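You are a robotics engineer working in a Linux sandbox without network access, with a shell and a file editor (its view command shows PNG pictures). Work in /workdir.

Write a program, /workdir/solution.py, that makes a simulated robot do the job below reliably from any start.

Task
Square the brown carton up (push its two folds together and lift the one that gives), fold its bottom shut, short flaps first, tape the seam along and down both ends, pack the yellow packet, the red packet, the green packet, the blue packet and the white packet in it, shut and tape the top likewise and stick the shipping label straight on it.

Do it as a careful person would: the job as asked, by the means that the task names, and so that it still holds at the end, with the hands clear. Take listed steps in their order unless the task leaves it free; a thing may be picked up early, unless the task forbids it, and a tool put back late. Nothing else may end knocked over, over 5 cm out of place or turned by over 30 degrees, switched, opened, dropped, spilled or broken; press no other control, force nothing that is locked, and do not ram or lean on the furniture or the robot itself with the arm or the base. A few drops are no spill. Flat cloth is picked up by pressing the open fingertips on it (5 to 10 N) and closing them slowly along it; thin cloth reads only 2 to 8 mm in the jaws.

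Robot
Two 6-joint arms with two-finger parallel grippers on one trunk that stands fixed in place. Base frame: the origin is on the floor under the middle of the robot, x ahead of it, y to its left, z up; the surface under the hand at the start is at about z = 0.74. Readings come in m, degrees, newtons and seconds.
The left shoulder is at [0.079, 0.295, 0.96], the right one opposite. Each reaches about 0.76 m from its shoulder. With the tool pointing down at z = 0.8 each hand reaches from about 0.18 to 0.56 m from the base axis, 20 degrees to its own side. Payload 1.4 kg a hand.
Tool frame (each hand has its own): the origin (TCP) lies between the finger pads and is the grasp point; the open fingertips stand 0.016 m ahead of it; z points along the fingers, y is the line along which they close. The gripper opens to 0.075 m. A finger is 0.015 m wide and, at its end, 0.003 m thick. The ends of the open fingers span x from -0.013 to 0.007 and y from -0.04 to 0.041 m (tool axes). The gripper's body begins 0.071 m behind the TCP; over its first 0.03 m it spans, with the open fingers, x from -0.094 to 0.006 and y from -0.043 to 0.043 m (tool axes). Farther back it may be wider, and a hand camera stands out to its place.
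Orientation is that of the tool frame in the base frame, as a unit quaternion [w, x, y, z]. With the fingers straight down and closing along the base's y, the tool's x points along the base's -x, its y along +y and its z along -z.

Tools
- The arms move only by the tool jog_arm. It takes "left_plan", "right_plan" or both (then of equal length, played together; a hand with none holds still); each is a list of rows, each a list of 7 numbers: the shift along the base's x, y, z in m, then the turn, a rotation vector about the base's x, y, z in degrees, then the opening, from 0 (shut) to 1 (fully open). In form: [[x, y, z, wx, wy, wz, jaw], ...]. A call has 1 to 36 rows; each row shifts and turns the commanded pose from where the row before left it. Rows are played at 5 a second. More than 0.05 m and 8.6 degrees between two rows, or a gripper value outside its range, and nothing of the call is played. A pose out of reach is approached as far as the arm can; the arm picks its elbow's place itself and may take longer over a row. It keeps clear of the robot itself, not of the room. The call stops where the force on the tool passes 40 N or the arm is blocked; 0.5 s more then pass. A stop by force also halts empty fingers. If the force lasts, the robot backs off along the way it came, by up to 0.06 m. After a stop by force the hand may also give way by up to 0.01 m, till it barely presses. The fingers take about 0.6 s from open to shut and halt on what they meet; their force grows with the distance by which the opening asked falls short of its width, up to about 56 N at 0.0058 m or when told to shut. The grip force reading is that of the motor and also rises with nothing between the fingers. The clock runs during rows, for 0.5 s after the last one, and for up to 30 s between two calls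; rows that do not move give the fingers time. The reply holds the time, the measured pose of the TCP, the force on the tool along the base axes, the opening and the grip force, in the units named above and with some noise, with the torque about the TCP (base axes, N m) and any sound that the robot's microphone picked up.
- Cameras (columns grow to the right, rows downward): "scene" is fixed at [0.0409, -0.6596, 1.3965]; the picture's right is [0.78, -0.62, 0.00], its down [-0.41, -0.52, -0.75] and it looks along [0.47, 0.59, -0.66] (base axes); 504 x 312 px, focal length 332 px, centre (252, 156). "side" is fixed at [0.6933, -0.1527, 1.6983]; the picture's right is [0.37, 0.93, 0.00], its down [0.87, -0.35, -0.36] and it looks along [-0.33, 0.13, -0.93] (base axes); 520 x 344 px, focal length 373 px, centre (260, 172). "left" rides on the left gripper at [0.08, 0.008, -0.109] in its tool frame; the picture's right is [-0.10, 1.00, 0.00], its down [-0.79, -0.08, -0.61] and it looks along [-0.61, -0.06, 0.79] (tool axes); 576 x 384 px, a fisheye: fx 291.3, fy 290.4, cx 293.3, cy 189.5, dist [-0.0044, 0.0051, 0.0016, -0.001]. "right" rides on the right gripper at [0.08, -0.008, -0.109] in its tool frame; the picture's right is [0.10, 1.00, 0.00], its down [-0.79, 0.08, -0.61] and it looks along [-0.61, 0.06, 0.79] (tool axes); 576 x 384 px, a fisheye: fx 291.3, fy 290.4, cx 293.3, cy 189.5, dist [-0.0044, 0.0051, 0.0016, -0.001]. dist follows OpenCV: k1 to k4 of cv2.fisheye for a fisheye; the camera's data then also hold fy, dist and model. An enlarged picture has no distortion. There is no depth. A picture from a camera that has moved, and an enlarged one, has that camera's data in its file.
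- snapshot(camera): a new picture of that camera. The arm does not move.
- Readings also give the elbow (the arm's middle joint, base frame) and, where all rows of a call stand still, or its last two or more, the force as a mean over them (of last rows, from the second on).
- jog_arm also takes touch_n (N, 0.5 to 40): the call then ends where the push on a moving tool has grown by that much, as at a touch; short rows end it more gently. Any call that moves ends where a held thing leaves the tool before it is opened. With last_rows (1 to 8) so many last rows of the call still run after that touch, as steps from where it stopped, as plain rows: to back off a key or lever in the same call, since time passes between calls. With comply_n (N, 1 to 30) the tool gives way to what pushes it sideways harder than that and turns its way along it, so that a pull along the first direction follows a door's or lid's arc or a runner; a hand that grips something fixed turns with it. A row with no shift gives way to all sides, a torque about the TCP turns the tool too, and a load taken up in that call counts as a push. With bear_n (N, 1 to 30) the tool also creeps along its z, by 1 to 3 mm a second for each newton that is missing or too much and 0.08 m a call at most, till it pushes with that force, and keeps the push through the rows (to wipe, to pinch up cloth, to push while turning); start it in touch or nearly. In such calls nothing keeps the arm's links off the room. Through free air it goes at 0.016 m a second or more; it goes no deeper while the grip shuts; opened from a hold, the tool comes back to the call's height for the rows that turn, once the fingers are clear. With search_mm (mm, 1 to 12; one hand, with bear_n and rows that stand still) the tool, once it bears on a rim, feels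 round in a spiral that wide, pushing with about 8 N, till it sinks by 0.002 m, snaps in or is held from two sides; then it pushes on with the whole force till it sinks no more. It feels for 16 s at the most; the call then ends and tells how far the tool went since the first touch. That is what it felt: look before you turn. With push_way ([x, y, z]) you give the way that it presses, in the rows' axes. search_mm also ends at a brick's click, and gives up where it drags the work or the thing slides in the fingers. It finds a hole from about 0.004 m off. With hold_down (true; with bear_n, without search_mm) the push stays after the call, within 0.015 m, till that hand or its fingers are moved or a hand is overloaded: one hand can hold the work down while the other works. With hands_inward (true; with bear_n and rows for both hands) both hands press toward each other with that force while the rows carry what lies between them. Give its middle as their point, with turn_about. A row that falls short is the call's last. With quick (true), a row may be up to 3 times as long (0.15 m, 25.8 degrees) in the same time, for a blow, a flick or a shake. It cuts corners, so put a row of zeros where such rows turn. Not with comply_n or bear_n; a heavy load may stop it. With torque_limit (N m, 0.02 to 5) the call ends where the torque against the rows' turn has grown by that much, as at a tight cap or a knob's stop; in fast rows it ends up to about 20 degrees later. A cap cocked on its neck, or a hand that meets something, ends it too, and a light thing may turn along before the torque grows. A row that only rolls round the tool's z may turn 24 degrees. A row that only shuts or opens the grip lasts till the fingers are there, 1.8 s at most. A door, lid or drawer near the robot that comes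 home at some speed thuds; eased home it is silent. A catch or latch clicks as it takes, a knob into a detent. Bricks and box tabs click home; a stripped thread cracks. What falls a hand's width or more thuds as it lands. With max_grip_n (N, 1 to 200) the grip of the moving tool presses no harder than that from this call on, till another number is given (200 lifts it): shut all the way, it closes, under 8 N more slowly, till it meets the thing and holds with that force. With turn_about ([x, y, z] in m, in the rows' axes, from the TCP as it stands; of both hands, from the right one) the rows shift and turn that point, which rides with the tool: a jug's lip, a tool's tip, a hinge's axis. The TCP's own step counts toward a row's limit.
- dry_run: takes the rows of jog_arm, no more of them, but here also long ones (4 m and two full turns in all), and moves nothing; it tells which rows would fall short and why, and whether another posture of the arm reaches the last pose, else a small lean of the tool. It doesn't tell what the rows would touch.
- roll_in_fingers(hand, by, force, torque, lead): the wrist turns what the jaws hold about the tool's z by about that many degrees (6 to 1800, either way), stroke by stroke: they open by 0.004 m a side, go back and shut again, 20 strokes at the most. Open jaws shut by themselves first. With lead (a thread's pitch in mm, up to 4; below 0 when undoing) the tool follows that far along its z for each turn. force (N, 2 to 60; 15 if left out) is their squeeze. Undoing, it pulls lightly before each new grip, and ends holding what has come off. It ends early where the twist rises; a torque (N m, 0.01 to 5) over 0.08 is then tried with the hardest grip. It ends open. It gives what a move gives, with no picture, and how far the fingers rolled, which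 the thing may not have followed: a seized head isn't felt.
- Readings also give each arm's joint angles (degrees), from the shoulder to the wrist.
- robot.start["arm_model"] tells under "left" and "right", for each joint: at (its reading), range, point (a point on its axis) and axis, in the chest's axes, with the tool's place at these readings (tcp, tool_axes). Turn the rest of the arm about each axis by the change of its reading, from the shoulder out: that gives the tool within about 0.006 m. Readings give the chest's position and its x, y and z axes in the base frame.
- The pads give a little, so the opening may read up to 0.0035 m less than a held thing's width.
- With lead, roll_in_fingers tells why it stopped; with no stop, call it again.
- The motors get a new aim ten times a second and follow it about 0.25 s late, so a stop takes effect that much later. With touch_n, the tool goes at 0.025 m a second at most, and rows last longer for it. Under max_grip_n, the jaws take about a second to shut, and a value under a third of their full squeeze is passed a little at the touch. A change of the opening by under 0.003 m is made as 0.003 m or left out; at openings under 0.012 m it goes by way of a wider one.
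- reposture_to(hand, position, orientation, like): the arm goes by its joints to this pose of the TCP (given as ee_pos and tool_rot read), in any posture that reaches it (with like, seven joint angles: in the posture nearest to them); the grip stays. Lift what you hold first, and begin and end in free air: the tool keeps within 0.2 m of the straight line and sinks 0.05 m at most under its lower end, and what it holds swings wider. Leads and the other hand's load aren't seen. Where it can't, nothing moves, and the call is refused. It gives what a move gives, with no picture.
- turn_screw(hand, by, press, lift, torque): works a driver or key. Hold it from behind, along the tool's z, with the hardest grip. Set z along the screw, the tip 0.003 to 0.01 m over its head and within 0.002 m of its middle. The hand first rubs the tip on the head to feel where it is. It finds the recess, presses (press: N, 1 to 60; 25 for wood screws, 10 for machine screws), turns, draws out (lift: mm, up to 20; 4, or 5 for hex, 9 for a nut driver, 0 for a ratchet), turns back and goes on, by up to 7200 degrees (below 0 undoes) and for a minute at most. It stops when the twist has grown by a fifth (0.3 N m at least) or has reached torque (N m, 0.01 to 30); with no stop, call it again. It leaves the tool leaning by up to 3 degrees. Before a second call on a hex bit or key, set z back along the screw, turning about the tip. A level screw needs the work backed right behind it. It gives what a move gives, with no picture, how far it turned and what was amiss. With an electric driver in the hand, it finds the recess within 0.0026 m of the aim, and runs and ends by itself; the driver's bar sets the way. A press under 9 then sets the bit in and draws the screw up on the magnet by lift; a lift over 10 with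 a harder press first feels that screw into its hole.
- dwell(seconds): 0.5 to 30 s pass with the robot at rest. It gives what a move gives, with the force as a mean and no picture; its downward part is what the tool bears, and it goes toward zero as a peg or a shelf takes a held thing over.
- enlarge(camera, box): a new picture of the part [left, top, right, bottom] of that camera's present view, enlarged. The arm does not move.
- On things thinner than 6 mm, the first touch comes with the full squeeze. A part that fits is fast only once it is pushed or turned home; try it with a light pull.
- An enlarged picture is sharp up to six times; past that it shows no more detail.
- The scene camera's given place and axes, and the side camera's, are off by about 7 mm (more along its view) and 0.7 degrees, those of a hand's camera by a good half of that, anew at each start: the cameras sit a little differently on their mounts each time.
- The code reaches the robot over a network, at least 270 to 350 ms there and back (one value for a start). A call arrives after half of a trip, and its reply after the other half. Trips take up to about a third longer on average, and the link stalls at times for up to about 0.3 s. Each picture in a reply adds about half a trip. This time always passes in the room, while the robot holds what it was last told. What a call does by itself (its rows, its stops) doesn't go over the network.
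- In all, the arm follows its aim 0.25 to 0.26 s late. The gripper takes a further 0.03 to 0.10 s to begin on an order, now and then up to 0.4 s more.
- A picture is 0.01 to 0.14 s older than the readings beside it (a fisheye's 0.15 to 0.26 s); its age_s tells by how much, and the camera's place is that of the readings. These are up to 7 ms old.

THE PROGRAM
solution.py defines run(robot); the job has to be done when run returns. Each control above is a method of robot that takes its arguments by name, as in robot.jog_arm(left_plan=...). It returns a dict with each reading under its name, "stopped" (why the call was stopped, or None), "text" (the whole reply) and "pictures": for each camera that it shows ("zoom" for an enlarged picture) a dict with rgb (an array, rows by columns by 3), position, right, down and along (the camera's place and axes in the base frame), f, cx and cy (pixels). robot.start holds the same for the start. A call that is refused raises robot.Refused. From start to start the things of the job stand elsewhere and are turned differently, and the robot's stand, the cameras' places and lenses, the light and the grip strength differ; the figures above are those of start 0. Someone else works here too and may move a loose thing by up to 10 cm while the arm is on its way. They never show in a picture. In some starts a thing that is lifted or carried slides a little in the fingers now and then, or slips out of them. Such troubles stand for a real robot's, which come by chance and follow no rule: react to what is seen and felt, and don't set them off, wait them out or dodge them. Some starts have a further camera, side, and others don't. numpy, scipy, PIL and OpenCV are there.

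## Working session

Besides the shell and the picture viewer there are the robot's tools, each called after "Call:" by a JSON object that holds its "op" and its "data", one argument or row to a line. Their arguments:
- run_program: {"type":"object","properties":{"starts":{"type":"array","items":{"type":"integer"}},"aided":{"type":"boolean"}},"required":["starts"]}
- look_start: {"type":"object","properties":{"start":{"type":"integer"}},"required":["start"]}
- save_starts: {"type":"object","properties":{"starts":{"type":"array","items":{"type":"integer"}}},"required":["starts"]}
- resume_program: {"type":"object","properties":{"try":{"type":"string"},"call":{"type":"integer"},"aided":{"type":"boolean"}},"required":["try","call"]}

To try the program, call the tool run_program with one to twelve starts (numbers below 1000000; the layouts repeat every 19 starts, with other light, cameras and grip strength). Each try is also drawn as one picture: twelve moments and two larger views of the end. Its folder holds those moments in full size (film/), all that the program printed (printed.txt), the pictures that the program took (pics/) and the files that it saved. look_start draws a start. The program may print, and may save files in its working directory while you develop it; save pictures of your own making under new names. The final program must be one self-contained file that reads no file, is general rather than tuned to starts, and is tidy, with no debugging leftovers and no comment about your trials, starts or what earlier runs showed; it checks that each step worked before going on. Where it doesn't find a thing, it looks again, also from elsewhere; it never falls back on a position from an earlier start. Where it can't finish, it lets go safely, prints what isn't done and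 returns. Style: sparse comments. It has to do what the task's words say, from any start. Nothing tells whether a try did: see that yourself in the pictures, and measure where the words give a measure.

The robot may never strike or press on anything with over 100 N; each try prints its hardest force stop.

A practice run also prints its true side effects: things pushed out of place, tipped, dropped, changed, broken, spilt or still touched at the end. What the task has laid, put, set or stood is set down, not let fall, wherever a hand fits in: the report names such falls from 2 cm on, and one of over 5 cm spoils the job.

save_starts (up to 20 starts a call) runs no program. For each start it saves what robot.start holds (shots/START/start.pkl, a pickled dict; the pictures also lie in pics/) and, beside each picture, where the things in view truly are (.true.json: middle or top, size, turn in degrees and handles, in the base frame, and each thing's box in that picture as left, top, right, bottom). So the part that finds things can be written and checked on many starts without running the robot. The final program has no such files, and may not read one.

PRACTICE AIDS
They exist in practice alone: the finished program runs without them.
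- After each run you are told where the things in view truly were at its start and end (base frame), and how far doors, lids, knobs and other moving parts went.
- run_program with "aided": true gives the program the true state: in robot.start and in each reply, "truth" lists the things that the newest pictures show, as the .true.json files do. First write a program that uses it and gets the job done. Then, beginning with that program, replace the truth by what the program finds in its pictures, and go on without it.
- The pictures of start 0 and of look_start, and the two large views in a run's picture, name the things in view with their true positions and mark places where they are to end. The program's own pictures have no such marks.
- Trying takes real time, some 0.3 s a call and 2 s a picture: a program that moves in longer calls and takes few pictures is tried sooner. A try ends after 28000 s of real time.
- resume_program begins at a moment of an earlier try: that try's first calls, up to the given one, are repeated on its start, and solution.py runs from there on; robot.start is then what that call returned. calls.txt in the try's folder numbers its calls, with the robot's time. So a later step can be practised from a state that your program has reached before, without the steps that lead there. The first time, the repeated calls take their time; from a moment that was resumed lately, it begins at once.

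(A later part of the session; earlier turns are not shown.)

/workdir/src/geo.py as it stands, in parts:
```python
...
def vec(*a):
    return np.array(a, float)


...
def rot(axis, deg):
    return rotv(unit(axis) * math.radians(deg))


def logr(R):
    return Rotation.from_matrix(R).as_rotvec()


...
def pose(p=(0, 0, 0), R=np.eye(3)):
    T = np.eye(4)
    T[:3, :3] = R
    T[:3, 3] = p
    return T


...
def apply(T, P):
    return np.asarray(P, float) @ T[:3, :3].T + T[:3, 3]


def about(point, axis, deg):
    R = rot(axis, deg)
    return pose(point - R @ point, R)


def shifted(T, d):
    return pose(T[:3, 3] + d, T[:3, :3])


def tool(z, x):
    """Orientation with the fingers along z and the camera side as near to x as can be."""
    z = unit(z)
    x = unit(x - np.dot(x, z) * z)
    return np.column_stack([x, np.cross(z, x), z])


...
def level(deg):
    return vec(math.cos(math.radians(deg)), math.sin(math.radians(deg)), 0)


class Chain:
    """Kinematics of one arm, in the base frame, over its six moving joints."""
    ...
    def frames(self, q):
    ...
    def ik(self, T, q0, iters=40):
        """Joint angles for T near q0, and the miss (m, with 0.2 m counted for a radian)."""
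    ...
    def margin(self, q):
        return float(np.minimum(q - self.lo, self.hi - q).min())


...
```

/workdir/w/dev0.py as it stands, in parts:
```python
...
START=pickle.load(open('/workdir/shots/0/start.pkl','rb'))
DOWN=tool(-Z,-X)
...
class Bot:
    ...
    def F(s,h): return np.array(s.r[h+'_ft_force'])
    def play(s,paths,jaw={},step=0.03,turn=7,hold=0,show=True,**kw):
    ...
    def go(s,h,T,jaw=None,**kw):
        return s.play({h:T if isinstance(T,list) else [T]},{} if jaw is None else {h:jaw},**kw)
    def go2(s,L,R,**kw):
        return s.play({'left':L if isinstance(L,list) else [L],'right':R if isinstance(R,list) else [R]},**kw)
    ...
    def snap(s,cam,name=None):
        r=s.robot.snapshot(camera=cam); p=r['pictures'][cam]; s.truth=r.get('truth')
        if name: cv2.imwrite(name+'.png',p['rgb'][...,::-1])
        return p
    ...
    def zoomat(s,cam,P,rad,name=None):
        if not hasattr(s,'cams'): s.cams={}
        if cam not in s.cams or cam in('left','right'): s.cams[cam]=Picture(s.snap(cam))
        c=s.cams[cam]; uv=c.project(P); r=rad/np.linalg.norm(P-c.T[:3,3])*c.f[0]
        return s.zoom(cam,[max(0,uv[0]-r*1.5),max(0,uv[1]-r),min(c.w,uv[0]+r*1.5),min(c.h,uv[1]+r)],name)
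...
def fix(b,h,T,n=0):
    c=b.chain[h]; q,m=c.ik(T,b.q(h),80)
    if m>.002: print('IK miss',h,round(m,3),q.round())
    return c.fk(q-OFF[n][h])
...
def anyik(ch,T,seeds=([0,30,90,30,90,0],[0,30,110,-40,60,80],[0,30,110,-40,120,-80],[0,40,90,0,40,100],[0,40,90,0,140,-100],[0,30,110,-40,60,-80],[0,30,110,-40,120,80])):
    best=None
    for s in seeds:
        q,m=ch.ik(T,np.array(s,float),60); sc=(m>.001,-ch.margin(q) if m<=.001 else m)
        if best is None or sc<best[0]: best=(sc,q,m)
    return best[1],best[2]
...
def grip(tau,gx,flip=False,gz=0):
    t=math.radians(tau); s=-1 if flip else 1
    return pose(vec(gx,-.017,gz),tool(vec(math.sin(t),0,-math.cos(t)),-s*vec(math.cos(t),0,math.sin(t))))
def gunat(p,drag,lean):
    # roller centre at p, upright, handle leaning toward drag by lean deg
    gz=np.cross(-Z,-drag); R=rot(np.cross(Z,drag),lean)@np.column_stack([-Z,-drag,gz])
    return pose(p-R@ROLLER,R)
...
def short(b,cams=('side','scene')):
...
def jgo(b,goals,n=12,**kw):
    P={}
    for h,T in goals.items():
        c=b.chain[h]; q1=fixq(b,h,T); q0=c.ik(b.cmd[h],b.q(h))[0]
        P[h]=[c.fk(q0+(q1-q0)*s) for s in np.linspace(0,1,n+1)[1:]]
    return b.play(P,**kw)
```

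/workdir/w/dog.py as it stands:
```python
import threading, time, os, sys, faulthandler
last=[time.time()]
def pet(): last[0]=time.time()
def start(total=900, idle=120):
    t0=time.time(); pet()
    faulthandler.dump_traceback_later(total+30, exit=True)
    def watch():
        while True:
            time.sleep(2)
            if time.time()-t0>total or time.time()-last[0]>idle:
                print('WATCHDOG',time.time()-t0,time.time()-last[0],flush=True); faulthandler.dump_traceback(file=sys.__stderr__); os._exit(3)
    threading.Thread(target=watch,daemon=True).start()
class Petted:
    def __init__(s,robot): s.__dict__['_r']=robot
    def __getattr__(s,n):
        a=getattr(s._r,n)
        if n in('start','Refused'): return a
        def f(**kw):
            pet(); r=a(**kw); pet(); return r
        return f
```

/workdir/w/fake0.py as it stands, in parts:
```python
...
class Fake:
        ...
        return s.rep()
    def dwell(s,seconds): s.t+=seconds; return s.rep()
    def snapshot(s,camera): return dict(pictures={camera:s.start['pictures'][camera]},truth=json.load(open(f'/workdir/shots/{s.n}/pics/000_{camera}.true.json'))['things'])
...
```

```bash
cd /workdir/w
cat > t4.py <<'E'
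from dev0 import *
import itertools
ch={h:Chain(START['arm_model'][h],vec(0,0,.96)) for h in('left','right')}
def path(c,yaw,s,psi,b0,b1,cam,slide):
    u=level(yaw); v=np.cross(Z,u); out=[]
    for th in np.linspace(0,90,7):
        k=th/90; piv=vec(c[0],c[1],.74)+v*(.1355-slide*k)
        M=about(piv,u,-th); hinge=piv-v*.186+Z*.175
        M=M@about(hinge,u,-(b0+(b1-b0)*k))
        z=v*math.cos(math.radians(psi))+u*math.sin(math.radians(psi))
        out.append(M@pose(hinge-v*.06+u*s,tool(z,cam*np.cross(Z,z))))
    return out
for c,yaw in(((.393,-.13),-103),((.393,-.13),-90),((.45,-.15),-90),((.33,-.13),-90),((.4,-.2),-80),((.4,-.2),-60)):
  for h in ch:
    res=[]
    for s,psi,cam,b0 in itertools.product((-.07,0,.07),(-45,-25,0,25,45),(1,-1),(0,20)):
        P=path(c,yaw,s,psi,b0,0,cam,.2); q,m=anyik(ch[h],P[0]); mg=99; Q=[]
        for T in P:
            q,m=ch[h].ik(T,q,80); mg=min(mg,ch[h].margin(q) if m<.001 else -m*1000); Q.append(q)
            if mg<-20: break
        res.append((round(mg,1),s,psi,cam,b0,Q[0].round().astype(int),Q[-1].round().astype(int),ch[h].frames(Q[0])[1][3].round(2)))
    res.sort(key=lambda r:-r[0]); print(c,yaw,h)
    for r in res[:2]: print('    ',*r)
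E
time python3 t4.py
```

```text
(0.393, -0.13) -103 left
     -21.0 0.07 25 -1 20 [ 71  24 130 -43 120 110] [ 50  59  14  74  83 118] [0.15 0.03 1.01]
     -22.1 0 0 -1 0 [ 77  41 138 -88 154  90] [ 67  12 107  15 134 118] [0.12 0.05 0.92]
(0.393, -0.13) -103 right
     13.7 -0.07 -45 -1 20 [ 67   2 161 -56 122 -67] [ 16  35  63  56  52 -51] [ 0.12 -0.16  1.01]
     9.1 0 -25 -1 20 [ 71  -9 161 -31 144 -55] [ 15  40  49  79  68 -60] [ 0.11 -0.16  1.03]
(0.393, -0.13) -90 left
     -6.3 -0.07 45 1 20 [ 72  13 148 -55 115 -69] [ 32  60  20  71  53 -48] [0.12 0.09 1.01]
     -20.8 -0.07 45 -1 20 [ 56  15 156 -67  99 107] [ 28  30  77  39  56 118] [0.16 0.15 0.98]
(0.393, -0.13) -90 right
     2.4 -0.07 -45 -1 20 [ 61 -10 173 -58 103 -72] [ 19  43  49  70  48 -64] [ 0.11 -0.21  1.  ]
     0.8 -0.07 -25 1 20 [ 52 -14 174 -50 114 107] [ 16  44  50  78  66 108] [ 0.12 -0.22  1.01]
(0.45, -0.15) -90 left
     -20.0 0.07 25 -1 20 [ 69  37 107 -30 130 115] [ 65  31  93   0 121 118] [ 0.19 -0.05  1.01]
     -21.1 0 25 -1 0 [ 67  44 128 -82 132  90] [ 50  26  82  23 103 118] [0.18 0.03 0.92]
(0.45, -0.15) -90 right
     7.5 -0.07 -45 1 20 [ 19   8 166 -68  64  97] [  8  60  31  81  46 101] [ 0.19 -0.25  0.99]
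     -16.4 0 -25 1 20 [ 14 -14 175 -53  78  95] [ 5 68  5 88 65 95] [ 0.15 -0.28  1.  ]
(0.33, -0.13) -90 left
     27.5 0 45 1 20 [ 86  21 134 -47 128 -64] [ 42  53  32  61  58 -38] [0.08 0.03 1.01]
     24.4 -0.07 45 1 20 [ 85  10 151 -53 127 -65] [ 36  37  60  53  55 -45] [0.08 0.1  1.01]
(0.33, -0.13) -90 right
     12.8 -0.07 -25 -1 20 [ 89  -9 160 -25 148 -50] [ 29  35  57  75  68 -59] [ 0.06 -0.15  1.04]
     2.5 0 -25 -1 20 [ 88 -35 173 -13 147 -51] [ 20  28  68  75  67 -68] [ 0.06 -0.22  1.04]
(0.4, -0.2) -80 left
     -6.1 -0.07 45 1 0 [ 82  46 122 -78 137 -90] [ 38  60  20  62  62 -32] [ 0.11 -0.02  0.92]
     -6.2 -0.07 45 1 20 [ 80  29 120 -41 131 -63] [ 38  66   8  68  62 -32] [ 0.12 -0.02  1.01]
(0.4, -0.2) -80 right
     1.4 -0.07 -45 1 20 [ -3  -8 174 -49  33  81] [ 5 49 52 84 45 83] [ 0.16 -0.31  1.  ]
     -27.1 0.07 0 1 20 [-30 -49 175 -14  53  74] [-30 -49 175 -14  53  74] [ 0.11 -0.33  1.04]
(0.4, -0.2) -60 left
     24.2 -0.07 45 1 20 [ 84  45  87  -9 154 -45] [ 41  35  67  35  77 -14] [ 0.1  -0.13  1.03]
     17.3 -0.07 45 1 0 [ 86  59  91 -60 161 -90] [ 41  35  67  35  77 -14] [ 0.09 -0.12  0.92]
(0.4, -0.2) -60 right
     1.1 0 45 -1 20 [ 53 -11 171 -35 155 -72] [ 38  49  53  87 134 -79] [ 0.13 -0.21  1.01]
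     -20.9 0.07 45 -1 20 [ 28  -7 175 -61 133 -91] [ 28  -7 175 -61 133 -91] [ 0.15 -0.25  1.  ]
real	0m29.331s
user	0m28.703s
sys	0m0.182s
```

```bash
cd /workdir/w; cat > t4.py <<'E'
from dev0 import *
import itertools
ch={h:Chain(START['arm_model'][h],vec(0,0,.96)) for h in('left','right')}
def path(c,yaw,sg,f0,f1,slide,zg=.058):
    u=level(yaw); v=np.cross(Z,u); out=[]
    for th in np.linspace(0,90,5):
        k=th/90; piv=vec(c[0],c[1],.74)+v*(.1355-slide*k)
        p=apply(about(piv,u,-th),piv-v*.259+Z*zg-sg*u*.122); f=math.radians(f0+(f1-f0)*k)
        out.append(pose(p,tool(v*math.cos(f)-Z*math.sin(f),-v*math.sin(f)-Z*math.cos(f))))
    return out
for c,yaw in(((.393,-.13),-103),((.393,-.13),-90),((.45,-.15),-90),((.33,-.13),-90),((.4,-.2),-80),((.4,-.2),-60),((.4,-.2),-100),((.45,-.2),-110)):
  for h,sg in (('left',1),('right',1)):
    for f0 in(20,30,45):
        P=path(c,yaw,sg,f0,65,.2); q,m=anyik(ch[h],P[0]); mg=99; Q=[]
        for T in P:
            q,m=ch[h].ik(T,q,80); mg=min(mg,ch[h].margin(q) if m<.001 else -m*1000); Q.append(q)
        if mg>-5: print(c,yaw,h,f0,round(mg),Q[0].round().astype(int),Q[-1].round().astype(int),ch[h].frames(Q[0])[1][3].round(2))
E
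time python3 t4.py
```

```text
(0.393, -0.13) -103 left 20 20 [ 68  32 151 -60 140  26] [ 43  35  55  68 102  28] [0.14 0.11 0.94]
(0.393, -0.13) -103 left 30 20 [ 65  24 146 -37 133  32] [ 43  35  55  68 102  28] [0.16 0.09 0.97]
(0.393, -0.13) -103 left 45 20 [ 59  20 136 -11 121  37] [ 43  35  55  68 102  28] [0.19 0.07 1.01]
(0.393, -0.13) -103 right 20 11 [ 74  40 114  17 160  80] [ 42  37  51  77 110  53] [0.16 0.04 0.97]
(0.393, -0.13) -103 right 30 11 [ 71  36 114  19 149  77] [ 42  37  51  77 110  53] [0.18 0.03 0.99]
(0.393, -0.13) -103 right 45 11 [ 65  33 111  24 134  73] [ 42  37  51  77 110  53] [0.21 0.02 1.02]
(0.393, -0.13) -90 left 20 17 [ 77  32 134 -17 157  57] [ 46  32  60  71 108  43] [0.12 0.03 0.96]
(0.393, -0.13) -90 left 30 17 [ 74  28 131  -4 146  60] [ 46  32  60  71 108  43] [0.14 0.02 0.99]
(0.393, -0.13) -90 left 45 17 [ 68  25 125   9 131  61] [ 46  32  60  71 108  43] [0.17 0.02 1.02]
(0.393, -0.13) -90 right 20 20 [ 77  30 138 -21 156  56] [ 45  28  65  68 107  42] [ 0.12 -0.05  0.96]
(0.393, -0.13) -90 right 30 20 [ 73  26 135  -7 146  59] [ 45  28  65  68 107  42] [ 0.14 -0.04  0.99]
(0.393, -0.13) -90 right 45 20 [ 67  23 129   7 131  59] [ 45  28  65  68 107  42] [ 0.17 -0.03  1.02]
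(0.45, -0.15) -90 right 20 17 [ 65  32 142 -44 149  37] [ 38  36  53  71 105  35] [ 0.16 -0.08  0.94]
(0.45, -0.15) -90 right 30 17 [ 62  26 138 -23 140  43] [ 38  36  53  71 105  35] [ 0.18 -0.07  0.98]
(0.45, -0.15) -90 right 45 17 [ 57  24 129  -2 126  47] [ 38  36  53  71 105  35] [ 0.22 -0.06  1.01]
(0.33, -0.13) -90 left 20 18 [ 89  33 127  17 160  87] [ 53  21  75  68 110  50] [ 0.07 -0.    0.97]
(0.33, -0.13) -90 left 30 20 [ 85  28 128  16 150  81] [ 53  21  75  68 110  50] [0.08 0.   0.99]
(0.33, -0.13) -90 left 45 20 [ 79  24 127  19 134  75] [ 53  21  75  68 110  50] [0.12 0.01 1.02]
(0.33, -0.13) -90 right 20 18 [ 89  31 131  15 160  87] [ 51  18  79  67 109  49] [ 0.07 -0.01  0.97]
(0.33, -0.13) -90 right 30 21 [ 85  26 132  14 150  80] [ 51  18  79  67 109  49] [ 0.08 -0.02  0.99]
(0.33, -0.13) -90 right 45 21 [ 78  21 131  17 134  74] [ 51  18  79  67 109  49] [ 0.12 -0.02  1.02]
(0.4, -0.2) -80 right 20 5 [ 72  28 170 -71 146  32] [ 37  12  88  58 101  25] [ 0.1  -0.18  0.94]
(0.4, -0.2) -80 right 30 9 [ 67  13 166 -43 136  37] [ 37  12  88  58 101  25] [ 0.12 -0.17  0.97]
(0.4, -0.2) -80 right 45 18 [ 59   5 157 -16 122  39] [ 37  12  88  58 101  25] [ 0.15 -0.15  1.01]
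(0.4, -0.2) -100 right 20 21 [ 69  29 141 -16 157  61] [ 35  23  73  66 107  42] [ 0.15 -0.07  0.96]
(0.4, -0.2) -100 right 30 22 [ 66  24 138  -5 147  63] [ 35  23  73  66 107  42] [ 0.17 -0.06  0.99]
(0.4, -0.2) -100 right 45 22 [ 59  20 133   7 131  61] [ 35  23  73  66 107  42] [ 0.2  -0.06  1.02]
(0.45, -0.2) -110 right 20 9 [ 59  37 122  -7 157  60] [ 30  42  42  79 109  47] [ 0.23 -0.02  0.96]
(0.45, -0.2) -110 right 30 9 [ 56  34 119   4 147  64] [ 30  42  42  79 109  47] [ 0.24 -0.03  0.99]
(0.45, -0.2) -110 right 45 9 [ 51  32 114  16 132  64] [ 30  43  42  79 109  47] [ 0.28 -0.03  1.02]
real	0m1.888s
user	0m1.632s
sys	0m0.181s
```

```bash
cd /workdir; cat > solution.py <<'E'
import sys; sys.path.insert(0,'/workdir/w')
from dev0 import *
def run(robot):
    sys.stdout=open('log.txt','w',buffering=1)
    b=Bot(robot,600,'026_start0')
    c=vec(.393,-.13,.74); u=level(-103); v=np.cross(Z,u)
    def G(th,f,back=0,slide=.17,dz=0):
        piv=c+v*(.1355-slide*min(1,th/75))
        p=apply(about(piv,u,-th),piv-v*.259+Z*.058-u*.122); f=math.radians(f); z=v*math.cos(f)-Z*math.sin(f)
        return pose(p-z*back+Z*dz,tool(z,-v*math.sin(f)-Z*math.cos(f)))
    b.go2(shifted(b.cmd['left'],vec(0,.04,.14)),shifted(b.cmd['right'],vec(0,-.04,.14)),show=False)
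    jgo(b,{'left':shifted(G(0,50,.07),Z*.11),'right':pose(vec(.3,-.42,1.0),DOWN)},jaw={'left':.45})
    b.go('left',[fix(b,'left',shifted(G(0,40,.07),Z*.03)),fix(b,'left',G(0,32,.045))]); b.zoomat('left',G(0,32)[:3,3],.1,'a0')
    b.go('left',fix(b,'left',G(0,32)),step=.01); short(b)
    b.go('left',b.cmd['left'],0,hold=6,max_grip_n=10); short(b)
    for ths in((5,10,15,20,25,30),(35,40,45,50,55,60),(65,70,75,80,85,90)):
        b.go('left',[fix(b,'left',G(t,32+t*.42)) for t in ths],step=.015); short(b); b.zoomat('scene',c+Z*.13,.25,'a%d'%ths[-1])
    b.go('left',b.cmd['left'],.45,hold=4); short(b)
    b.go('left',fix(b,'left',G(90,60,.05)),step=.01); short(b)
E
cd w; python3 fake0.py 0 2>&1 | tail -3; grep "miss\|reach\|TEST" /tmp/fk/log.txt | head -20
```

```text
IK miss left 0.004 [40. 59. 11. 88. 99. 26.]
```

```bash
cd /workdir; sed -i 's/slide=.17/slide=.2/; s/32+t\*.42/32+t*.36/' solution.py; cd w; python3 fake0.py 0 2>&1 | tail -3; grep "miss\|reach\|TEST" /tmp/fk/log.txt | head -20
```

```text
(no output)
```

Call:
{"op": "resume_program", "data": {
  "try": "026_start0",
  "call": 103,
  "aided": true
}}

```text
start 0: the program ran to its end; ended at 223 s after 30 calls; force stops 0; side effects: none; picture: runs/030_start0/film.png
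truly, at the start (base frame, m): brown carton middle [0.377, -0.099, 0.742], turned -89.0 degrees; yellow packet middle [0.328, 0.108, 0.757], turned 93.0 degrees; brown carton inside top [0.332, -0.1, 0.828], turned -89.0 degrees; red packet middle [0.227, 0.166, 0.757], turned 83.0 degrees; green packet middle [0.424, 0.13, 0.757], turned -78.0 degrees; blue packet middle [0.408, 0.246, 0.757], turned 23.0 degrees; white packet middle [0.558, 0.033, 0.757], turned -92.0 degrees; shipping label middle [0.582, 0.194, 0.815], turned -97.0 degrees; brown carton left bottom flap middle [0.286, -0.066, 0.749], turned to 0.0 degrees (shut 90.0, open 0.0); brown carton front bottom flap middle [0.283, -0.101, 0.742], turned to 0.0 degrees (shut 90.0, open 0.0); brown carton left wall middle [0.376, -0.064, 0.749], turned to 2.0 degrees (shut 90.0, open 0.0); brown carton back bottom flap middle [0.286, -0.271, 0.752], turned to 0.0 degrees (shut 90.0, open 0.0); brown carton left top flap middle [0.466, -0.062, 0.749], turned to 0.0 degrees (shut 90.0, open 0.0); label feeder middle [0.608, 0.191, 0.777], turned -97.0 degrees; brown carton front top flap middle [0.471, -0.097, 0.742], turned to 0.0 degrees (shut 90.0, open 0.0); brown carton back wall middle [0.38, -0.269, 0.752], turned to 178.0 degrees (shut 90.0, open 0.0)
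truly, at the end (base frame, m): brown carton middle [0.405, -0.128, 0.742], turned -106.0 degrees; yellow packet middle [0.328, 0.108, 0.757], turned 93.0 degrees; brown carton inside top [0.362, -0.115, 0.828], turned -106.0 degrees; red packet middle [0.227, 0.166, 0.757], turned 83.0 degrees; green packet middle [0.424, 0.13, 0.757], turned -78.0 degrees; blue packet middle [0.408, 0.246, 0.757], turned 23.0 degrees; white packet middle [0.558, 0.033, 0.757], turned -92.0 degrees; shipping label middle [0.582, 0.194, 0.815], turned -97.0 degrees; brown carton back wall middle [0.403, -0.132, 0.915], turned to 91.6 degrees (shut 90.0, open 0.0); brown carton back bottom flap middle [0.313, -0.106, 0.916], turned to -0.6 degrees (shut 90.0, open 0.0); brown carton left bottom flap middle [0.352, 0.012, 0.829], turned to 0.0 degrees (shut 90.0, open 0.0); brown carton left wall middle [0.438, -0.013, 0.829], turned to 88.4 degrees (shut 90.0, open 0.0); brown carton back top flap middle [0.493, -0.159, 0.916], turned to -1.0 degrees (shut 90.0, open 0.0); red tape gun middle [0.338, -0.474, 0.769], turned 5.0 degrees; brown carton left top flap middle [0.524, -0.04, 0.829], turned to 1.3 degrees (shut 90.0, open 0.0); brown carton right wall middle [0.37, -0.247, 0.829], turned to 88.4 degrees (shut 90.0, open 0.0)
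truly, parts that move: brown carton left bottom flap turns from 90 (shut) to 0 (open) degrees: 0 at the start, 0 to 0 on the way, 0 at the end; brown carton front bottom flap turns from 90 (shut) to 0 (open) degrees: 0 at the start, 0 to 1 on the way, 1 at the end; brown carton left wall turns from 90 (shut) to 0 (open) degrees: 2 at the start, 2 to 92.5 on the way, 88.4 at the end; brown carton back bottom flap turns from 90 (shut) to 0 (open) degrees: 0 at the start, -0.6 to 0 on the way, -0.6 at the end; brown carton left top flap turns from 90 (shut) to 0 (open) degrees: 0 at the start, 0 to 1.3 on the way, 1.3 at the end; brown carton front top flap turns from 90 (shut) to 0 (open) degrees: 0 at the start, 0 to 0 on the way, 0 at the end; brown carton back wall turns from 90 (shut) to 0 (open) degrees: 178 at the start, 87.5 to 178 on the way, 91.6 at the end; brown carton right wall turns from 90 (shut) to 0 (open) degrees: 92.5 at the start, 88.4 to 92.5 on the way, 88.4 at the end
```

```bash
cd /workdir; cat $(./last)/log.txt
```

```text
t193 l p[0.252 0.026 0.961] e[-4.  2. -2.] er1.8 F[ 2.6 -5.3  1.6] o0.0340 g0 q[ 64  -5 118  39 118  43]
t193 r p[ 0.3   -0.422  1.001] e[-2.  1. -0.] er1.6 F[ 0.7 -1.4 -2.9] o0.0000 g41 q[-23   8  92  81  90 -27]
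   >> ["left hand out of reach, approached as far as the arm can: row 4 (row 4: the arm would meet the robot's body; short by 0.018 m and 3.0 degrees)"]
t195 l p[0.245 0.03  0.862] e[0. 0. 0.] er0.0 F[-0.7  1.4  2.3] o0.0340 g0 q[ 70   1 142   3 130  45]
   >> ["left hand out of reach, approached as far as the arm can: row 1 (row 1: the arm would meet the robot's body; short by 0.008 m and 1.0 degrees)"]
t197 l p[0.248 0.027 0.865] e[0. 0. 0.] er0.0 F[-0.1  1.9  2.6] o0.0340 g0 q[ 70   1 142   2 130  45]
   C [0.393, -0.13, 0.742] -103.0 0 {'left': [0.421, -0.008, 0.829], 'back': [0.395, -0.123, 0.915], 'right': [0.367, -0.246, 0.829]} {'backW': 88, 'leftW': 92, 'rightW': 92}
t202 l p[0.248 0.027 0.864] e[ 1. -0. -1.] er0.4 F[-0.3  2.   2.7] o0.0000 g0 q[ 70   1 142   2 130  44]
   C [0.393, -0.13, 0.742] -103.0 0 {'left': [0.421, -0.008, 0.829], 'back': [0.395, -0.123, 0.915], 'right': [0.367, -0.246, 0.829]} {'backW': 88, 'leftW': 92, 'rightW': 92}
   >> ["left hand out of reach, approached as far as the arm can: row 1 (row 1: the arm would meet the robot's body; short by 0.013 m and 1.0 degrees)"]
t204 l p[0.248 0.027 0.864] e[0. 0. 0.] er0.0 F[-1.5  0.9  2.1] o0.0000 g0 q[ 70   1 142   2 130  44]
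   C [0.393, -0.13, 0.742] -103.0 0 {'left': [0.421, -0.008, 0.829], 'back': [0.395, -0.123, 0.915], 'right': [0.367, -0.246, 0.829]} {'backW': 88, 'leftW': 92, 'rightW': 92}
t210 l p[0.323 0.007 0.999] e[ 4. -3.  4.] er2.4 F[-2.4  4.6 -3.8] o0.0000 g0 q[ 55   6  99  44 114  36]
   C [0.405, -0.128, 0.742] -106.0 0 {'back': [0.403, -0.132, 0.915], 'left': [0.438, -0.013, 0.829], 'right': [0.37, -0.247, 0.829]} {'backW': 92, 'leftW': 88, 'rightW': 88}
t214 l p[ 0.418 -0.015  1.004] e[ 3. -2.  4.] er2.1 F[-7.1  7.5 -4.8] o0.0000 g0 q[ 44  33  57  65 104  29]
   C [0.405, -0.128, 0.742] -106.0 0 {'back': [0.403, -0.132, 0.915], 'left': [0.438, -0.013, 0.829], 'right': [0.37, -0.247, 0.829]} {'backW': 92, 'leftW': 88, 'rightW': 88}
t219 l p[ 0.417 -0.014  1.004] e[ 2. -1.  4.] er1.6 F[-0.2  0.6  0.9] o0.0340 g0 q[ 44  34  57  65 104  28]
   C [0.405, -0.128, 0.742] -106.0 0 {'back': [0.403, -0.132, 0.915], 'left': [0.438, -0.013, 0.829], 'right': [0.37, -0.247, 0.829]} {'backW': 92, 'leftW': 88, 'rightW': 88}
t222 l p[ 0.393 -0.009  1.044] e[ 3. -2.  0.] er0.8 F[ 5.9 -5.8  1.4] o0.0340 g0 q[ 46  27  59  67 105  28]
   C [0.405, -0.128, 0.742] -106.0 0 {'back': [0.403, -0.132, 0.915], 'left': [0.438, -0.013, 0.829], 'right': [0.37, -0.247, 0.829]} {'backW': 92, 'leftW': 88, 'rightW': 88}
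```

```bash
cd /workdir; cat > solution.py <<'E'
import sys; sys.path.insert(0,'/workdir/w')
from dev0 import *
def run(robot):
    sys.stdout=open('log.txt','w',buffering=1)
    b=Bot(robot,300)
    b.go('right',pose(vec(.28,-.45,1.0),DOWN),show=False)
    b.go('left',pose(vec(.35,.15,.95),DOWN),show=False)
    first=True
    for f in(90,45):
      R=rot(Y,f-90)@DOWN
      for y in(0,.08,.16):
        for z in(.78,.86,.95):
            A=pose(vec(.36,y,z),R); C=b.cmd['left']
            rows=[[*map(float,A[:3,3]-C[:3,3]),*map(float,np.degrees(logr(A[:3,:3]@C[:3,:3].T))),1]]+[[-.01,0,0,0,0,0,1]]*32
            t=b.robot.dry_run(left_plan=rows)['text']
            if first: print(t[:900]); first=False
            m=re.search(r'row (\d+)[^\n]{0,90}',t)
            if m:
                x=.36-.01*(int(m.group(1))-2); q,_=b.chain['left'].ik(pose(vec(x,y,z),R),b.q('left'),90); F=b.chain['left'].frames(q)[1]
                print(f,y,z,'x ok',round(x,2),m.group(0)[:60],'J3',F[2].round(2),'J4',F[3].round(2),'J5',F[4].round(2))
    b.snap('side','a0')
E
cd w; sed -i 's/    def dwell(s,seconds)/    def dry_run(s,**kw): return dict(text="row 5: x")\n    def dwell(s,seconds)/' fake0.py; python3 fake0.py 0 2>&1 | tail -3
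```

```text
(no output)
```

Call:
{"op": "run_program", "data": {
  "starts": [0],
  "aided": true
}}

```text
start 0: the program ran to its end; ended at 12 s after 21 calls; force stops 0; side effects: none; picture: runs/031_start0/film.png
truly, at the start (base frame, m): brown carton middle [0.377, -0.099, 0.742], turned -89.0 degrees; yellow packet middle [0.328, 0.108, 0.757], turned 93.0 degrees; brown carton inside top [0.332, -0.1, 0.828], turned -89.0 degrees; red packet middle [0.227, 0.166, 0.757], turned 83.0 degrees; green packet middle [0.424, 0.13, 0.757], turned -78.0 degrees; blue packet middle [0.408, 0.246, 0.757], turned 23.0 degrees; white packet middle [0.558, 0.033, 0.757], turned -92.0 degrees; shipping label middle [0.582, 0.194, 0.815], turned -97.0 degrees; brown carton left bottom flap middle [0.286, -0.066, 0.749], turned to 0.0 degrees (shut 90.0, open 0.0); brown carton front bottom flap middle [0.283, -0.101, 0.742], turned to 0.0 degrees (shut 90.0, open 0.0); brown carton left wall middle [0.376, -0.064, 0.749], turned to 2.0 degrees (shut 90.0, open 0.0); brown carton back bottom flap middle [0.286, -0.271, 0.752], turned to 0.0 degrees (shut 90.0, open 0.0); brown carton left top flap middle [0.466, -0.062, 0.749], turned to 0.0 degrees (shut 90.0, open 0.0); label feeder middle [0.608, 0.191, 0.777], turned -97.0 degrees; brown carton front top flap middle [0.471, -0.097, 0.742], turned to 0.0 degrees (shut 90.0, open 0.0); brown carton back wall middle [0.38, -0.269, 0.752], turned to 178.0 degrees (shut 90.0, open 0.0)
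truly, at the end (base frame, m): brown carton middle [0.377, -0.099, 0.742], turned -89.0 degrees; yellow packet middle [0.328, 0.108, 0.757], turned 93.0 degrees; brown carton inside top [0.332, -0.1, 0.828], turned -89.0 degrees; red packet middle [0.227, 0.166, 0.757], turned 83.0 degrees; green packet middle [0.424, 0.13, 0.757], turned -78.0 degrees; blue packet middle [0.408, 0.246, 0.757], turned 23.0 degrees; white packet middle [0.558, 0.033, 0.757], turned -92.0 degrees; shipping label middle [0.582, 0.194, 0.815], turned -97.0 degrees; red tape gun middle [0.34, -0.472, 0.769], turned 5.0 degrees; brown carton right bottom flap middle [0.291, -0.306, 0.745], turned to -0.0 degrees (shut 90.0, open 0.0); brown carton left wall middle [0.376, -0.064, 0.749], turned to 2.0 degrees (shut 90.0, open 0.0); brown carton back bottom flap middle [0.286, -0.271, 0.752], turned to 0.0 degrees (shut 90.0, open 0.0); brown carton left bottom flap middle [0.286, -0.066, 0.749], turned to 0.0 degrees (shut 90.0, open 0.0); label feeder middle [0.608, 0.191, 0.777], turned -97.0 degrees; brown carton left top flap middle [0.466, -0.062, 0.749], turned to 0.0 degrees (shut 90.0, open 0.0); brown carton back wall middle [0.38, -0.269, 0.752], turned to 178.0 degrees (shut 90.0, open 0.0)
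truly, parts that move: brown carton left bottom flap turns from 90 (shut) to 0 (open) degrees: 0 at the start, 0 to 0 on the way, 0 at the end; brown carton front bottom flap turns from 90 (shut) to 0 (open) degrees: 0 at the start, 0 to 0 on the way, 0 at the end; brown carton left wall turns from 90 (shut) to 0 (open) degrees: 2 at the start, 2 to 2 on the way, 2 at the end; brown carton back bottom flap turns from 90 (shut) to 0 (open) degrees: 0 at the start, 0 to 0 on the way, 0 at the end; brown carton left top flap turns from 90 (shut) to 0 (open) degrees: 0 at the start, 0 to 0 on the way, 0 at the end; brown carton front top flap turns from 90 (shut) to 0 (open) degrees: 0 at the start, 0 to 0 on the way, 0 at the end; brown carton back wall turns from 90 (shut) to 0 (open) degrees: 178 at the start, 178 to 178 on the way, 178 at the end; brown carton back top flap turns from 90 (shut) to 0 (open) degrees: 0 at the start, 0 to 0 on the way, 0 at the end
```

```bash
cd /workdir; cat $(./last)/log.txt
```

```text
left hand would fall short: row 21, 22, 23, 24, 25, 26, 27, 28, 29, 30, 31, 32, 33 (row 21: the arm would meet the robot's body; short by 0.012 m and 0.0 degrees; no clear posture reaches the last pose from here)
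90 0 0.78 x ok 0.17 row 21, 22, 23, 24, 25, 26, 27, 28, 29, 30, 31, 32, 33 (row  J3 [0.13 0.17 1.19] J4 [0.21 0.   1.02] J5 [ 0.23 -0.04  0.95]
90 0 0.86 x ok 0.17 row 21, 22, 23, 24, 25, 26, 27, 28, 29, 30, 31, 32, 33 (row  J3 [0.11 0.2  1.21] J4 [0.21 0.   1.1 ] J5 [ 0.23 -0.04  1.03]
90 0 0.95 x ok 0.09 row 29, 30, 31, 32, 33 (row 29: the arm would meet the robot J3 [0.07 0.24 1.22] J4 [ 0.13 -0.    1.19] J5 [ 0.14 -0.04  1.12]
90 0.08 0.78 x ok 0.17 row 21, 22, 23, 24, 25, 26, 27, 28, 29, 30, 31, 32, 33 (row  J3 [0.12 0.22 1.21] J4 [0.21 0.08 1.02] J5 [0.24 0.05 0.95]
90 0.08 0.86 x ok 0.17 row 21, 22, 23, 24, 25, 26, 27, 28, 29, 30, 31, 32, 33 (row  J3 [0.09 0.26 1.22] J4 [0.21 0.08 1.1 ] J5 [0.24 0.05 1.03]
90 0.16 0.78 x ok 0.17 row 21, 22, 23, 24, 25, 26, 27, 28, 29, 30, 31, 32, 33 (row  J3 [0.1  0.26 1.22] J4 [0.21 0.16 1.02] J5 [0.24 0.13 0.95]
90 0.16 0.86 x ok 0.17 row 21, 22, 23, 24, 25, 26, 27, 28, 29, 30, 31, 32, 33 (row  J3 [0.05 0.31 1.22] J4 [0.21 0.16 1.1 ] J5 [0.24 0.13 1.03]
45 0 0.78 x ok 0.33 row 5, 6, 7, 8, 9, 10, 11, 12, 13, 14, 15, 16, 17, 18, 19, 2 J3 [0.14 0.17 1.19] J4 [0.23 0.03 0.99] J5 [ 0.26 -0.03  0.95]
45 0 0.86 x ok 0.17 row 21, 22, 23, 24, 25, 26, 27, 28, 29, 30, 31, 32, 33 (row  J3 [0.07 0.22 1.22] J4 [0.08 0.01 1.08] J5 [ 0.09 -0.04  1.01]
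45 0 0.95 x ok 0.14 row 24, 25, 26, 27, 28, 29, 30, 31, 32, 33 (row 24: the arm  J3 [0.06 0.25 1.22] J4 [ 0.05 -0.    1.17] J5 [ 0.05 -0.04  1.1 ]
45 0.08 0.78 x ok 0.33 row 5, 6, 7, 8, 9, 10, 11, 12, 13, 14, 15, 16, 17, 18, 19, 2 J3 [0.13 0.21 1.21] J4 [0.22 0.11 0.99] J5 [0.26 0.05 0.95]
45 0.08 0.86 x ok 0.17 row 21, 22, 23, 24, 25, 26, 27, 28, 29, 30, 31, 32, 33 (row  J3 [0.06 0.3  1.22] J4 [0.08 0.09 1.08] J5 [0.09 0.04 1.01]
45 0.08 0.95 x ok 0.11 row 27, 28, 29, 30, 31, 32, 33 (row 27: the arm would meet t J3 [0.06 0.31 1.22] J4 [0.02 0.07 1.17] J5 [0.02 0.04 1.09]
45 0.16 0.78 x ok 0.33 row 5, 6, 7, 8, 9, 10, 11, 12, 13, 14, 15, 16, 17, 18, 19, 2 J3 [0.12 0.25 1.22] J4 [0.21 0.19 0.99] J5 [0.27 0.14 0.95]
45 0.16 0.86 x ok 0.17 row 21, 22, 23, 24, 25, 26, 27, 28, 29, 30, 31, 32, 33 (row  J3 [0.04 0.39 1.2 ] J4 [0.08 0.17 1.08] J5 [0.09 0.12 1.02]
45 0.16 0.95 x ok 0.1 row 28, 29, 30, 31, 32, 33 (row 28: joint 4, 6 at its end (1 J3 [0.09 0.38 1.2 ] J4 [0.01 0.14 1.17] J5 [0.   0.12 1.09]
```

```bash
cd /workdir/w
cat > t5.py <<'E'
from dev0 import *
import itertools
ch={h:Chain(START['arm_model'][h],vec(0,0,.96)) for h in('left','right')}
def path(c,hd,H,G):
    d=level(hd); c=vec(*c,H)
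    K=[(-.136,-.05,0),(-.136,.012,0),(-.06,.012,25),(.06,.012,45),(.136,.012,55),(.136,-.06,60),(.136,-.06,35)]
    return [gunat(c+d*s+Z*z,d,l)@G for s,z,l in K]
h='right'
for flip,hds in((False,(180,160,140,120,200,-90,-110)),(True,(90,75,110,130,50))):
  for hd in hds:
    for c in((.4,-.12),(.4,-.22),(.47,-.17),(.33,-.17)):
        s=''
        for tau in(0,15,30):
          o=[]
          for H in(.926,.841):
            P=path(c,hd,H,grip(tau,-.052,flip)); q,m=anyik(ch[h],P[0]); mg=99
            for T in P:
                q,m=ch[h].ik(T,q,80); mg=min(mg,ch[h].margin(q) if m<.001 else -m*1000)
                if mg<-9: break
            o.append('%3d'%mg if mg>-9 else '  -')
          s+='  |'+''.join(o)
        print(flip,hd,c,s)
E
time python3 t5.py
```

```text
False 180 (0.4, -0.12)   |  -  -  |  -  -  |  -  -
False 180 (0.4, -0.22)   |  -  -  |  -  -  |  -  -
False 180 (0.47, -0.17)   |  -  -  |  -  -  |  -  -
False 180 (0.33, -0.17)   |  -  -  |  -  -  |  -  -
False 160 (0.4, -0.12)   |  -  -  |  -  -  |  -  -
False 160 (0.4, -0.22)   |  -  -  |  -  -  |  -  -
False 160 (0.47, -0.17)   |  -  -  |  -  -  |  -  -
False 160 (0.33, -0.17)   |  -  -  |  -  -  |  -  -
False 140 (0.4, -0.12)   |  -  -  |  -  -  |  -  -
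False 140 (0.4, -0.22)   |  -  -  |  -  -  |  -  -
False 140 (0.47, -0.17)   |  -  -  |  -  -  |  -  -
False 140 (0.33, -0.17)   |  -  -  |  -  -  |  -  -
False 120 (0.4, -0.12)   |  -  -  |  -  -  |  -  -
False 120 (0.4, -0.22)   |  -  -  |  -  -  |  -  -
False 120 (0.47, -0.17)   |  -  -  |  -  -  |  -  -
False 120 (0.33, -0.17)   |  -  -  |  -  -  |  -  -
False 200 (0.4, -0.12)   |  -  -  |  -  -  |  -  -
False 200 (0.4, -0.22)   |  -  -  |  -  -  |  -  -
False 200 (0.47, -0.17)   |  -  -  |  -  -  |  -  -
False 200 (0.33, -0.17)   |  -  -  |  -  -  |  -  -
False -90 (0.4, -0.12)   |  -  -  |  -  -  |  -  -
False -90 (0.4, -0.22)   |  -  -  |  -  -  |  -  -
False -90 (0.47, -0.17)   |  -  -  |  -  -  |  -  -
False -90 (0.33, -0.17)   |  -  -  |  -  -  |  -  -
False -110 (0.4, -0.12)   |  -  -  |  -  -  |  -  -
False -110 (0.4, -0.22)   |  -  -  |  -  -  |  -  -
False -110 (0.47, -0.17)   |  -  -  |  -  -  |  -  -
False -110 (0.33, -0.17)   |  -  -  |  -  -  |  -  -
True 90 (0.4, -0.12)   | 17  4  | -7  7  |  -  -
True 90 (0.4, -0.22)   | 21  8  | 10 10  |  -  1
True 90 (0.47, -0.17)   | 26 18  | 14 14  |  -  -
True 90 (0.33, -0.17)   | 10  -  |  5  5  |  -  -
True 75 (0.4, -0.12)   |  9  0  |  -  -  |  -  -
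True 75 (0.4, -0.22)   | 14 -7  | -3  6  |  -  -
True 75 (0.47, -0.17)   | 17 10  |  -  -  |  -  -
True 75 (0.33, -0.17)   |  4  -  |  -  -  |  -  -
True 110 (0.4, -0.12)   | 27 18  | 15 15  | -1 12
True 110 (0.4, -0.22)   | 22  1  | 18 18  | 13 13
True 110 (0.47, -0.17)   | 29 13  | 25 25  | 17 17
True 110 (0.33, -0.17)   | 18  7  |  8  8  |  - 11
True 130 (0.4, -0.12)   | 21 -1  | 25 25  | 17 17
True 130 (0.4, -0.22)   | 11  -  | 24 11  | 17 17
True 130 (0.47, -0.17)   | 18  -  | 36 19  | 25 25
True 130 (0.33, -0.17)   | 18  -  | 13 13  | 12 12
True 50 (0.4, -0.12)   |  -  -  |  -  -  |  -  -
True 50 (0.4, -0.22)   |  2  -  |  -  -  |  -  -
True 50 (0.47, -0.17)   |  -  -  |  -  -  |  -  -
True 50 (0.33, -0.17)   |  -  -  |  -  -  |  -  -
real	0m11.284s
user	0m10.299s
sys	0m0.196s
```

```bash
cd /workdir
cat >> w/dev0.py <<'E'
HAND=np.array([[x,y,z] for x,z in((0,.016),(-.094,-.055),(-.094,-.09),(.006,-.09)) for y in(-.043,.043)]+[[.097,0,-.11],[.097,0,-.13],[-.072,0,-.15]])
def lowest(ch,q):
    T,P,_=ch.frames(q); H=apply(T,HAND); i=H[:,2].argmin()
    return min((H[i,2],'hand%d'%i),(P[4,2]-.04,'J5'),(P[3,2]-.04,'J4'))
E
cat > solution.py <<'E'
import sys; sys.path.insert(0,'/workdir/w')
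from dev0 import *
def run(robot):
    sys.stdout=open('log.txt','w',buffering=1)
    b=Bot(robot,600,'026_start0')
    c=vec(.393,-.13,.828); u=level(-103); v=np.cross(Z,u)
    def sq(th,half,lift,gam=22,phi=15,off=.035):
        t=math.radians(th); M=shifted(about(c,u,-th),Z*(.1355*math.sin(t)+.088*math.cos(t)-.088+lift)); out={}
        for h,sg in(('left',1),('right',-1)):
            a=v*math.cos(math.radians(phi))-Z*math.sin(math.radians(phi))
            R=tool(sg*u*math.cos(math.radians(gam))+a*math.sin(math.radians(gam)),sg*a)
            out[h]=M@pose(c+Z*off-sg*u*half-R@vec(-sg*.006,0,.016),R)
        return out
    def go(seq,**kw):
        P=[sq(*a) for a in seq]; b.play({h:[fix(b,h,p[h]) for p in P] for h in P[0]},**kw); print('     low',[lowest(b.chain[h],b.q(h)) for h in P[0]])
    b.go2(shifted(b.cmd['left'],vec(0,.02,.06)),shifted(b.cmd['right'],vec(0,-.02,.06)),show=False)
    b.jaw={'left':1,'right':1}
    jgo(b,sq(0,.155,.04),show=False); go([(0,.137,0)]); short(b)
    H=.116
    go([(0,H,0)],step=.005,hold=1); short(b)
    go([(0,H,.02)],step=.008); short(b)
    for ths in((10,20,30),(40,50,60),(70,80,90)):
        go([(t,H,.02) for t in ths],turn=4); short(b); b.zoomat('scene',c+Z*.05,.25,'a%d'%ths[-1])
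    go([(90,H,-.002)],step=.006,hold=1); short(b)
    go([(90,.15,-.002)],step=.008); short(b)
E
cd w; python3 fake0.py 0 2>&1 | tail -3; grep "miss\|reach\|low\|^t" /tmp/fk/log.txt | sed 's/e\[.*g0//; s/np.float64//g' | head -30
```

```text
t8 l p[0.426 0.019 0.867]  q[ 22  43 139 -82  31 -85]
t8 r p[ 0.36  -0.278  0.859]  q[-30  35 143 -32   8  44]
     low [((0.8239235749587072), 'hand0'), ((0.8062411675575162), 'hand2')]
t10 l p[ 0.421 -0.001  0.867]  q[ 26  44 138 -83  34 -84]
t10 r p[ 0.365 -0.258  0.86 ]  q[-26  39 149 -63  11  66]
     low [((0.8240482549845268), 'hand0'), ((0.8070827880303486), 'hand2')]
t12 l p[ 0.421 -0.001  0.887]  q[ 26  39 139 -79  34 -84]
t12 r p[ 0.365 -0.258  0.88 ]  q[-26  34 150 -59  11  67]
     low [((0.8439136235513092), 'hand0'), ((0.8268869532739986), 'hand2')]
t14 l p[ 0.439 -0.006  0.938]  q[ 25  21 123 -23  31 -74]
t14 r p[ 0.379 -0.261  0.93 ]  q[-25  19 132  15  17  53]
     low [((0.9027390621324536), 'hand0'), ((0.8569038458027757), 'hand2')]
t17 l p[ 0.452 -0.009  0.942]  q[ 23  30  95  20  26 -68]
t17 r p[ 0.39  -0.263  0.936]  q[-24  27 116  50  23  56]
     low [((0.8939486622959617), 'hand8'), ((0.8617102320031403), 'hand2')]
t19 l p[ 0.458 -0.01   0.897]  q[ 22  53  62  57  21 -66]
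t19 r p[ 0.393 -0.264  0.894]  q[-23  42 106  68  28  63]
     low [((0.8496269081985541), 'hand8'), ((0.8212022756858571), 'hand3')]
t21 l p[ 0.458 -0.01   0.875]  q[ 22  55  64  54  21 -66]
t21 r p[ 0.393 -0.264  0.872]  q[-23  46 106  64  28  63]
     low [((0.8276755453920194), 'hand8'), ((0.7991974989582146), 'hand3')]
t23 l p[0.465 0.023 0.875]  q[ 18  57  59  66  21 -77]
t23 r p[ 0.386 -0.297  0.872]  q[-29  49 101  74  32  54]
     low [((0.8274613733992844), 'hand8'), ((0.799287747136676), 'hand3')]
```

```bash
cd /workdir; sed -i 's/gam=22,phi=15/gam=22,phi=23/' solution.py; cd w; python3 fake0.py 0 2>&1 | tail -3; grep "miss\|reach" /tmp/fk/log.txt | head
```

```text
(no output)
```

Call:
{"op": "resume_program", "data": {
  "try": "026_start0",
  "call": 103,
  "aided": true
}}

```text
start 0: the program ran to its end; ended at 221 s after 30 calls; force stops 0; side effects: ct carton back top is still touched; picture: runs/032_start0/film.png
truly, at the start (base frame, m): brown carton middle [0.377, -0.099, 0.742], turned -89.0 degrees; yellow packet middle [0.328, 0.108, 0.757], turned 93.0 degrees; brown carton inside top [0.332, -0.1, 0.828], turned -89.0 degrees; red packet middle [0.227, 0.166, 0.757], turned 83.0 degrees; green packet middle [0.424, 0.13, 0.757], turned -78.0 degrees; blue packet middle [0.408, 0.246, 0.757], turned 23.0 degrees; white packet middle [0.558, 0.033, 0.757], turned -92.0 degrees; shipping label middle [0.582, 0.194, 0.815], turned -97.0 degrees; brown carton left bottom flap middle [0.286, -0.066, 0.749], turned to 0.0 degrees (shut 90.0, open 0.0); brown carton front bottom flap middle [0.283, -0.101, 0.742], turned to 0.0 degrees (shut 90.0, open 0.0); brown carton left wall middle [0.376, -0.064, 0.749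], turned to 2.0 degrees (shut 90.0, open 0.0); brown carton back bottom flap middle [0.286, -0.271, 0.752], turned to 0.0 degrees (shut 90.0, open 0.0); brown carton left top flap middle [0.466, -0.062, 0.749], turned to 0.0 degrees (shut 90.0, open 0.0); label feeder middle [0.608, 0.191, 0.777], turned -97.0 degrees; brown carton front top flap middle [0.471, -0.097, 0.742], turned to 0.0 degrees (shut 90.0, open 0.0); brown carton back wall middle [0.38, -0.269, 0.752], turned to 178.0 degrees (shut 90.0, open 0.0)
truly, at the end (base frame, m): brown carton middle [0.376, -0.05, 0.748], turned -98.0 degrees; yellow packet middle [0.331, 0.126, 0.757], turned 84.0 degrees; red packet middle [0.227, 0.166, 0.757], turned 83.0 degrees; green packet middle [0.424, 0.13, 0.757], turned -78.0 degrees; blue packet middle [0.408, 0.246, 0.757], turned 23.0 degrees; white packet middle [0.575, 0.082, 0.757], turned -112.0 degrees; shipping label middle [0.582, 0.194, 0.815], turned -97.0 degrees; brown carton left top flap middle [0.473, -0.004, 0.815], turned to 1.0 degrees (shut 90.0, open 0.0); brown carton left wall middle [0.383, 0.008, 0.815], turned to 45.9 degrees (shut 90.0, open 0.0); brown carton right top flap middle [0.44, -0.244, 0.799], turned to -1.5 degrees (shut 90.0, open 0.0); brown carton right wall middle [0.351, -0.232, 0.8], turned to 45.9 degrees (shut 90.0, open 0.0); brown carton back top flap middle [0.452, -0.186, 0.866], turned to 1.8 degrees (shut 90.0, open 0.0); brown carton back wall middle [0.359, -0.173, 0.867], turned to 134.1 degrees (shut 90.0, open 0.0); brown carton front top flap middle [0.469, -0.062, 0.749], turned to 1.1 degrees (shut 90.0, open 0.0); brown carton right bottom flap middle [0.262, -0.22, 0.8], turned to -0.4 degrees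 (shut 90.0, open 0.0); brown carton left bottom flap middle [0.294, 0.02, 0.814], turned to 1.5 degrees (shut 90.0, open 0.0)
truly, parts that move: brown carton left bottom flap turns from 90 (shut) to 0 (open) degrees: 0 at the start, 0 to 1.5 on the way, 1.5 at the end; brown carton front bottom flap turns from 90 (shut) to 0 (open) degrees: 0 at the start, 0 to 0 on the way, 0 at the end; brown carton left wall turns from 90 (shut) to 0 (open) degrees: 2 at the start, 2 to 92.5 on the way, 45.9 at the end; brown carton back bottom flap turns from 90 (shut) to 0 (open) degrees: 0 at the start, 0 to 0.1 on the way, 0.1 at the end; brown carton left top flap turns from 90 (shut) to 0 (open) degrees: 0 at the start, 0 to 1.5 on the way, 1 at the end; brown carton front top flap turns from 90 (shut) to 0 (open) degrees: 0 at the start, 0 to 4.1 on the way, 1.1 at the end; brown carton back wall turns from 90 (shut) to 0 (open) degrees: 178 at the start, 87.5 to 178 on the way, 134.1 at the end; brown carton right wall turns from 90 (shut) to 0 (open) degrees: 92.5 at the start, 45.9 to 92.5 on the way, 45.9 at the end
```

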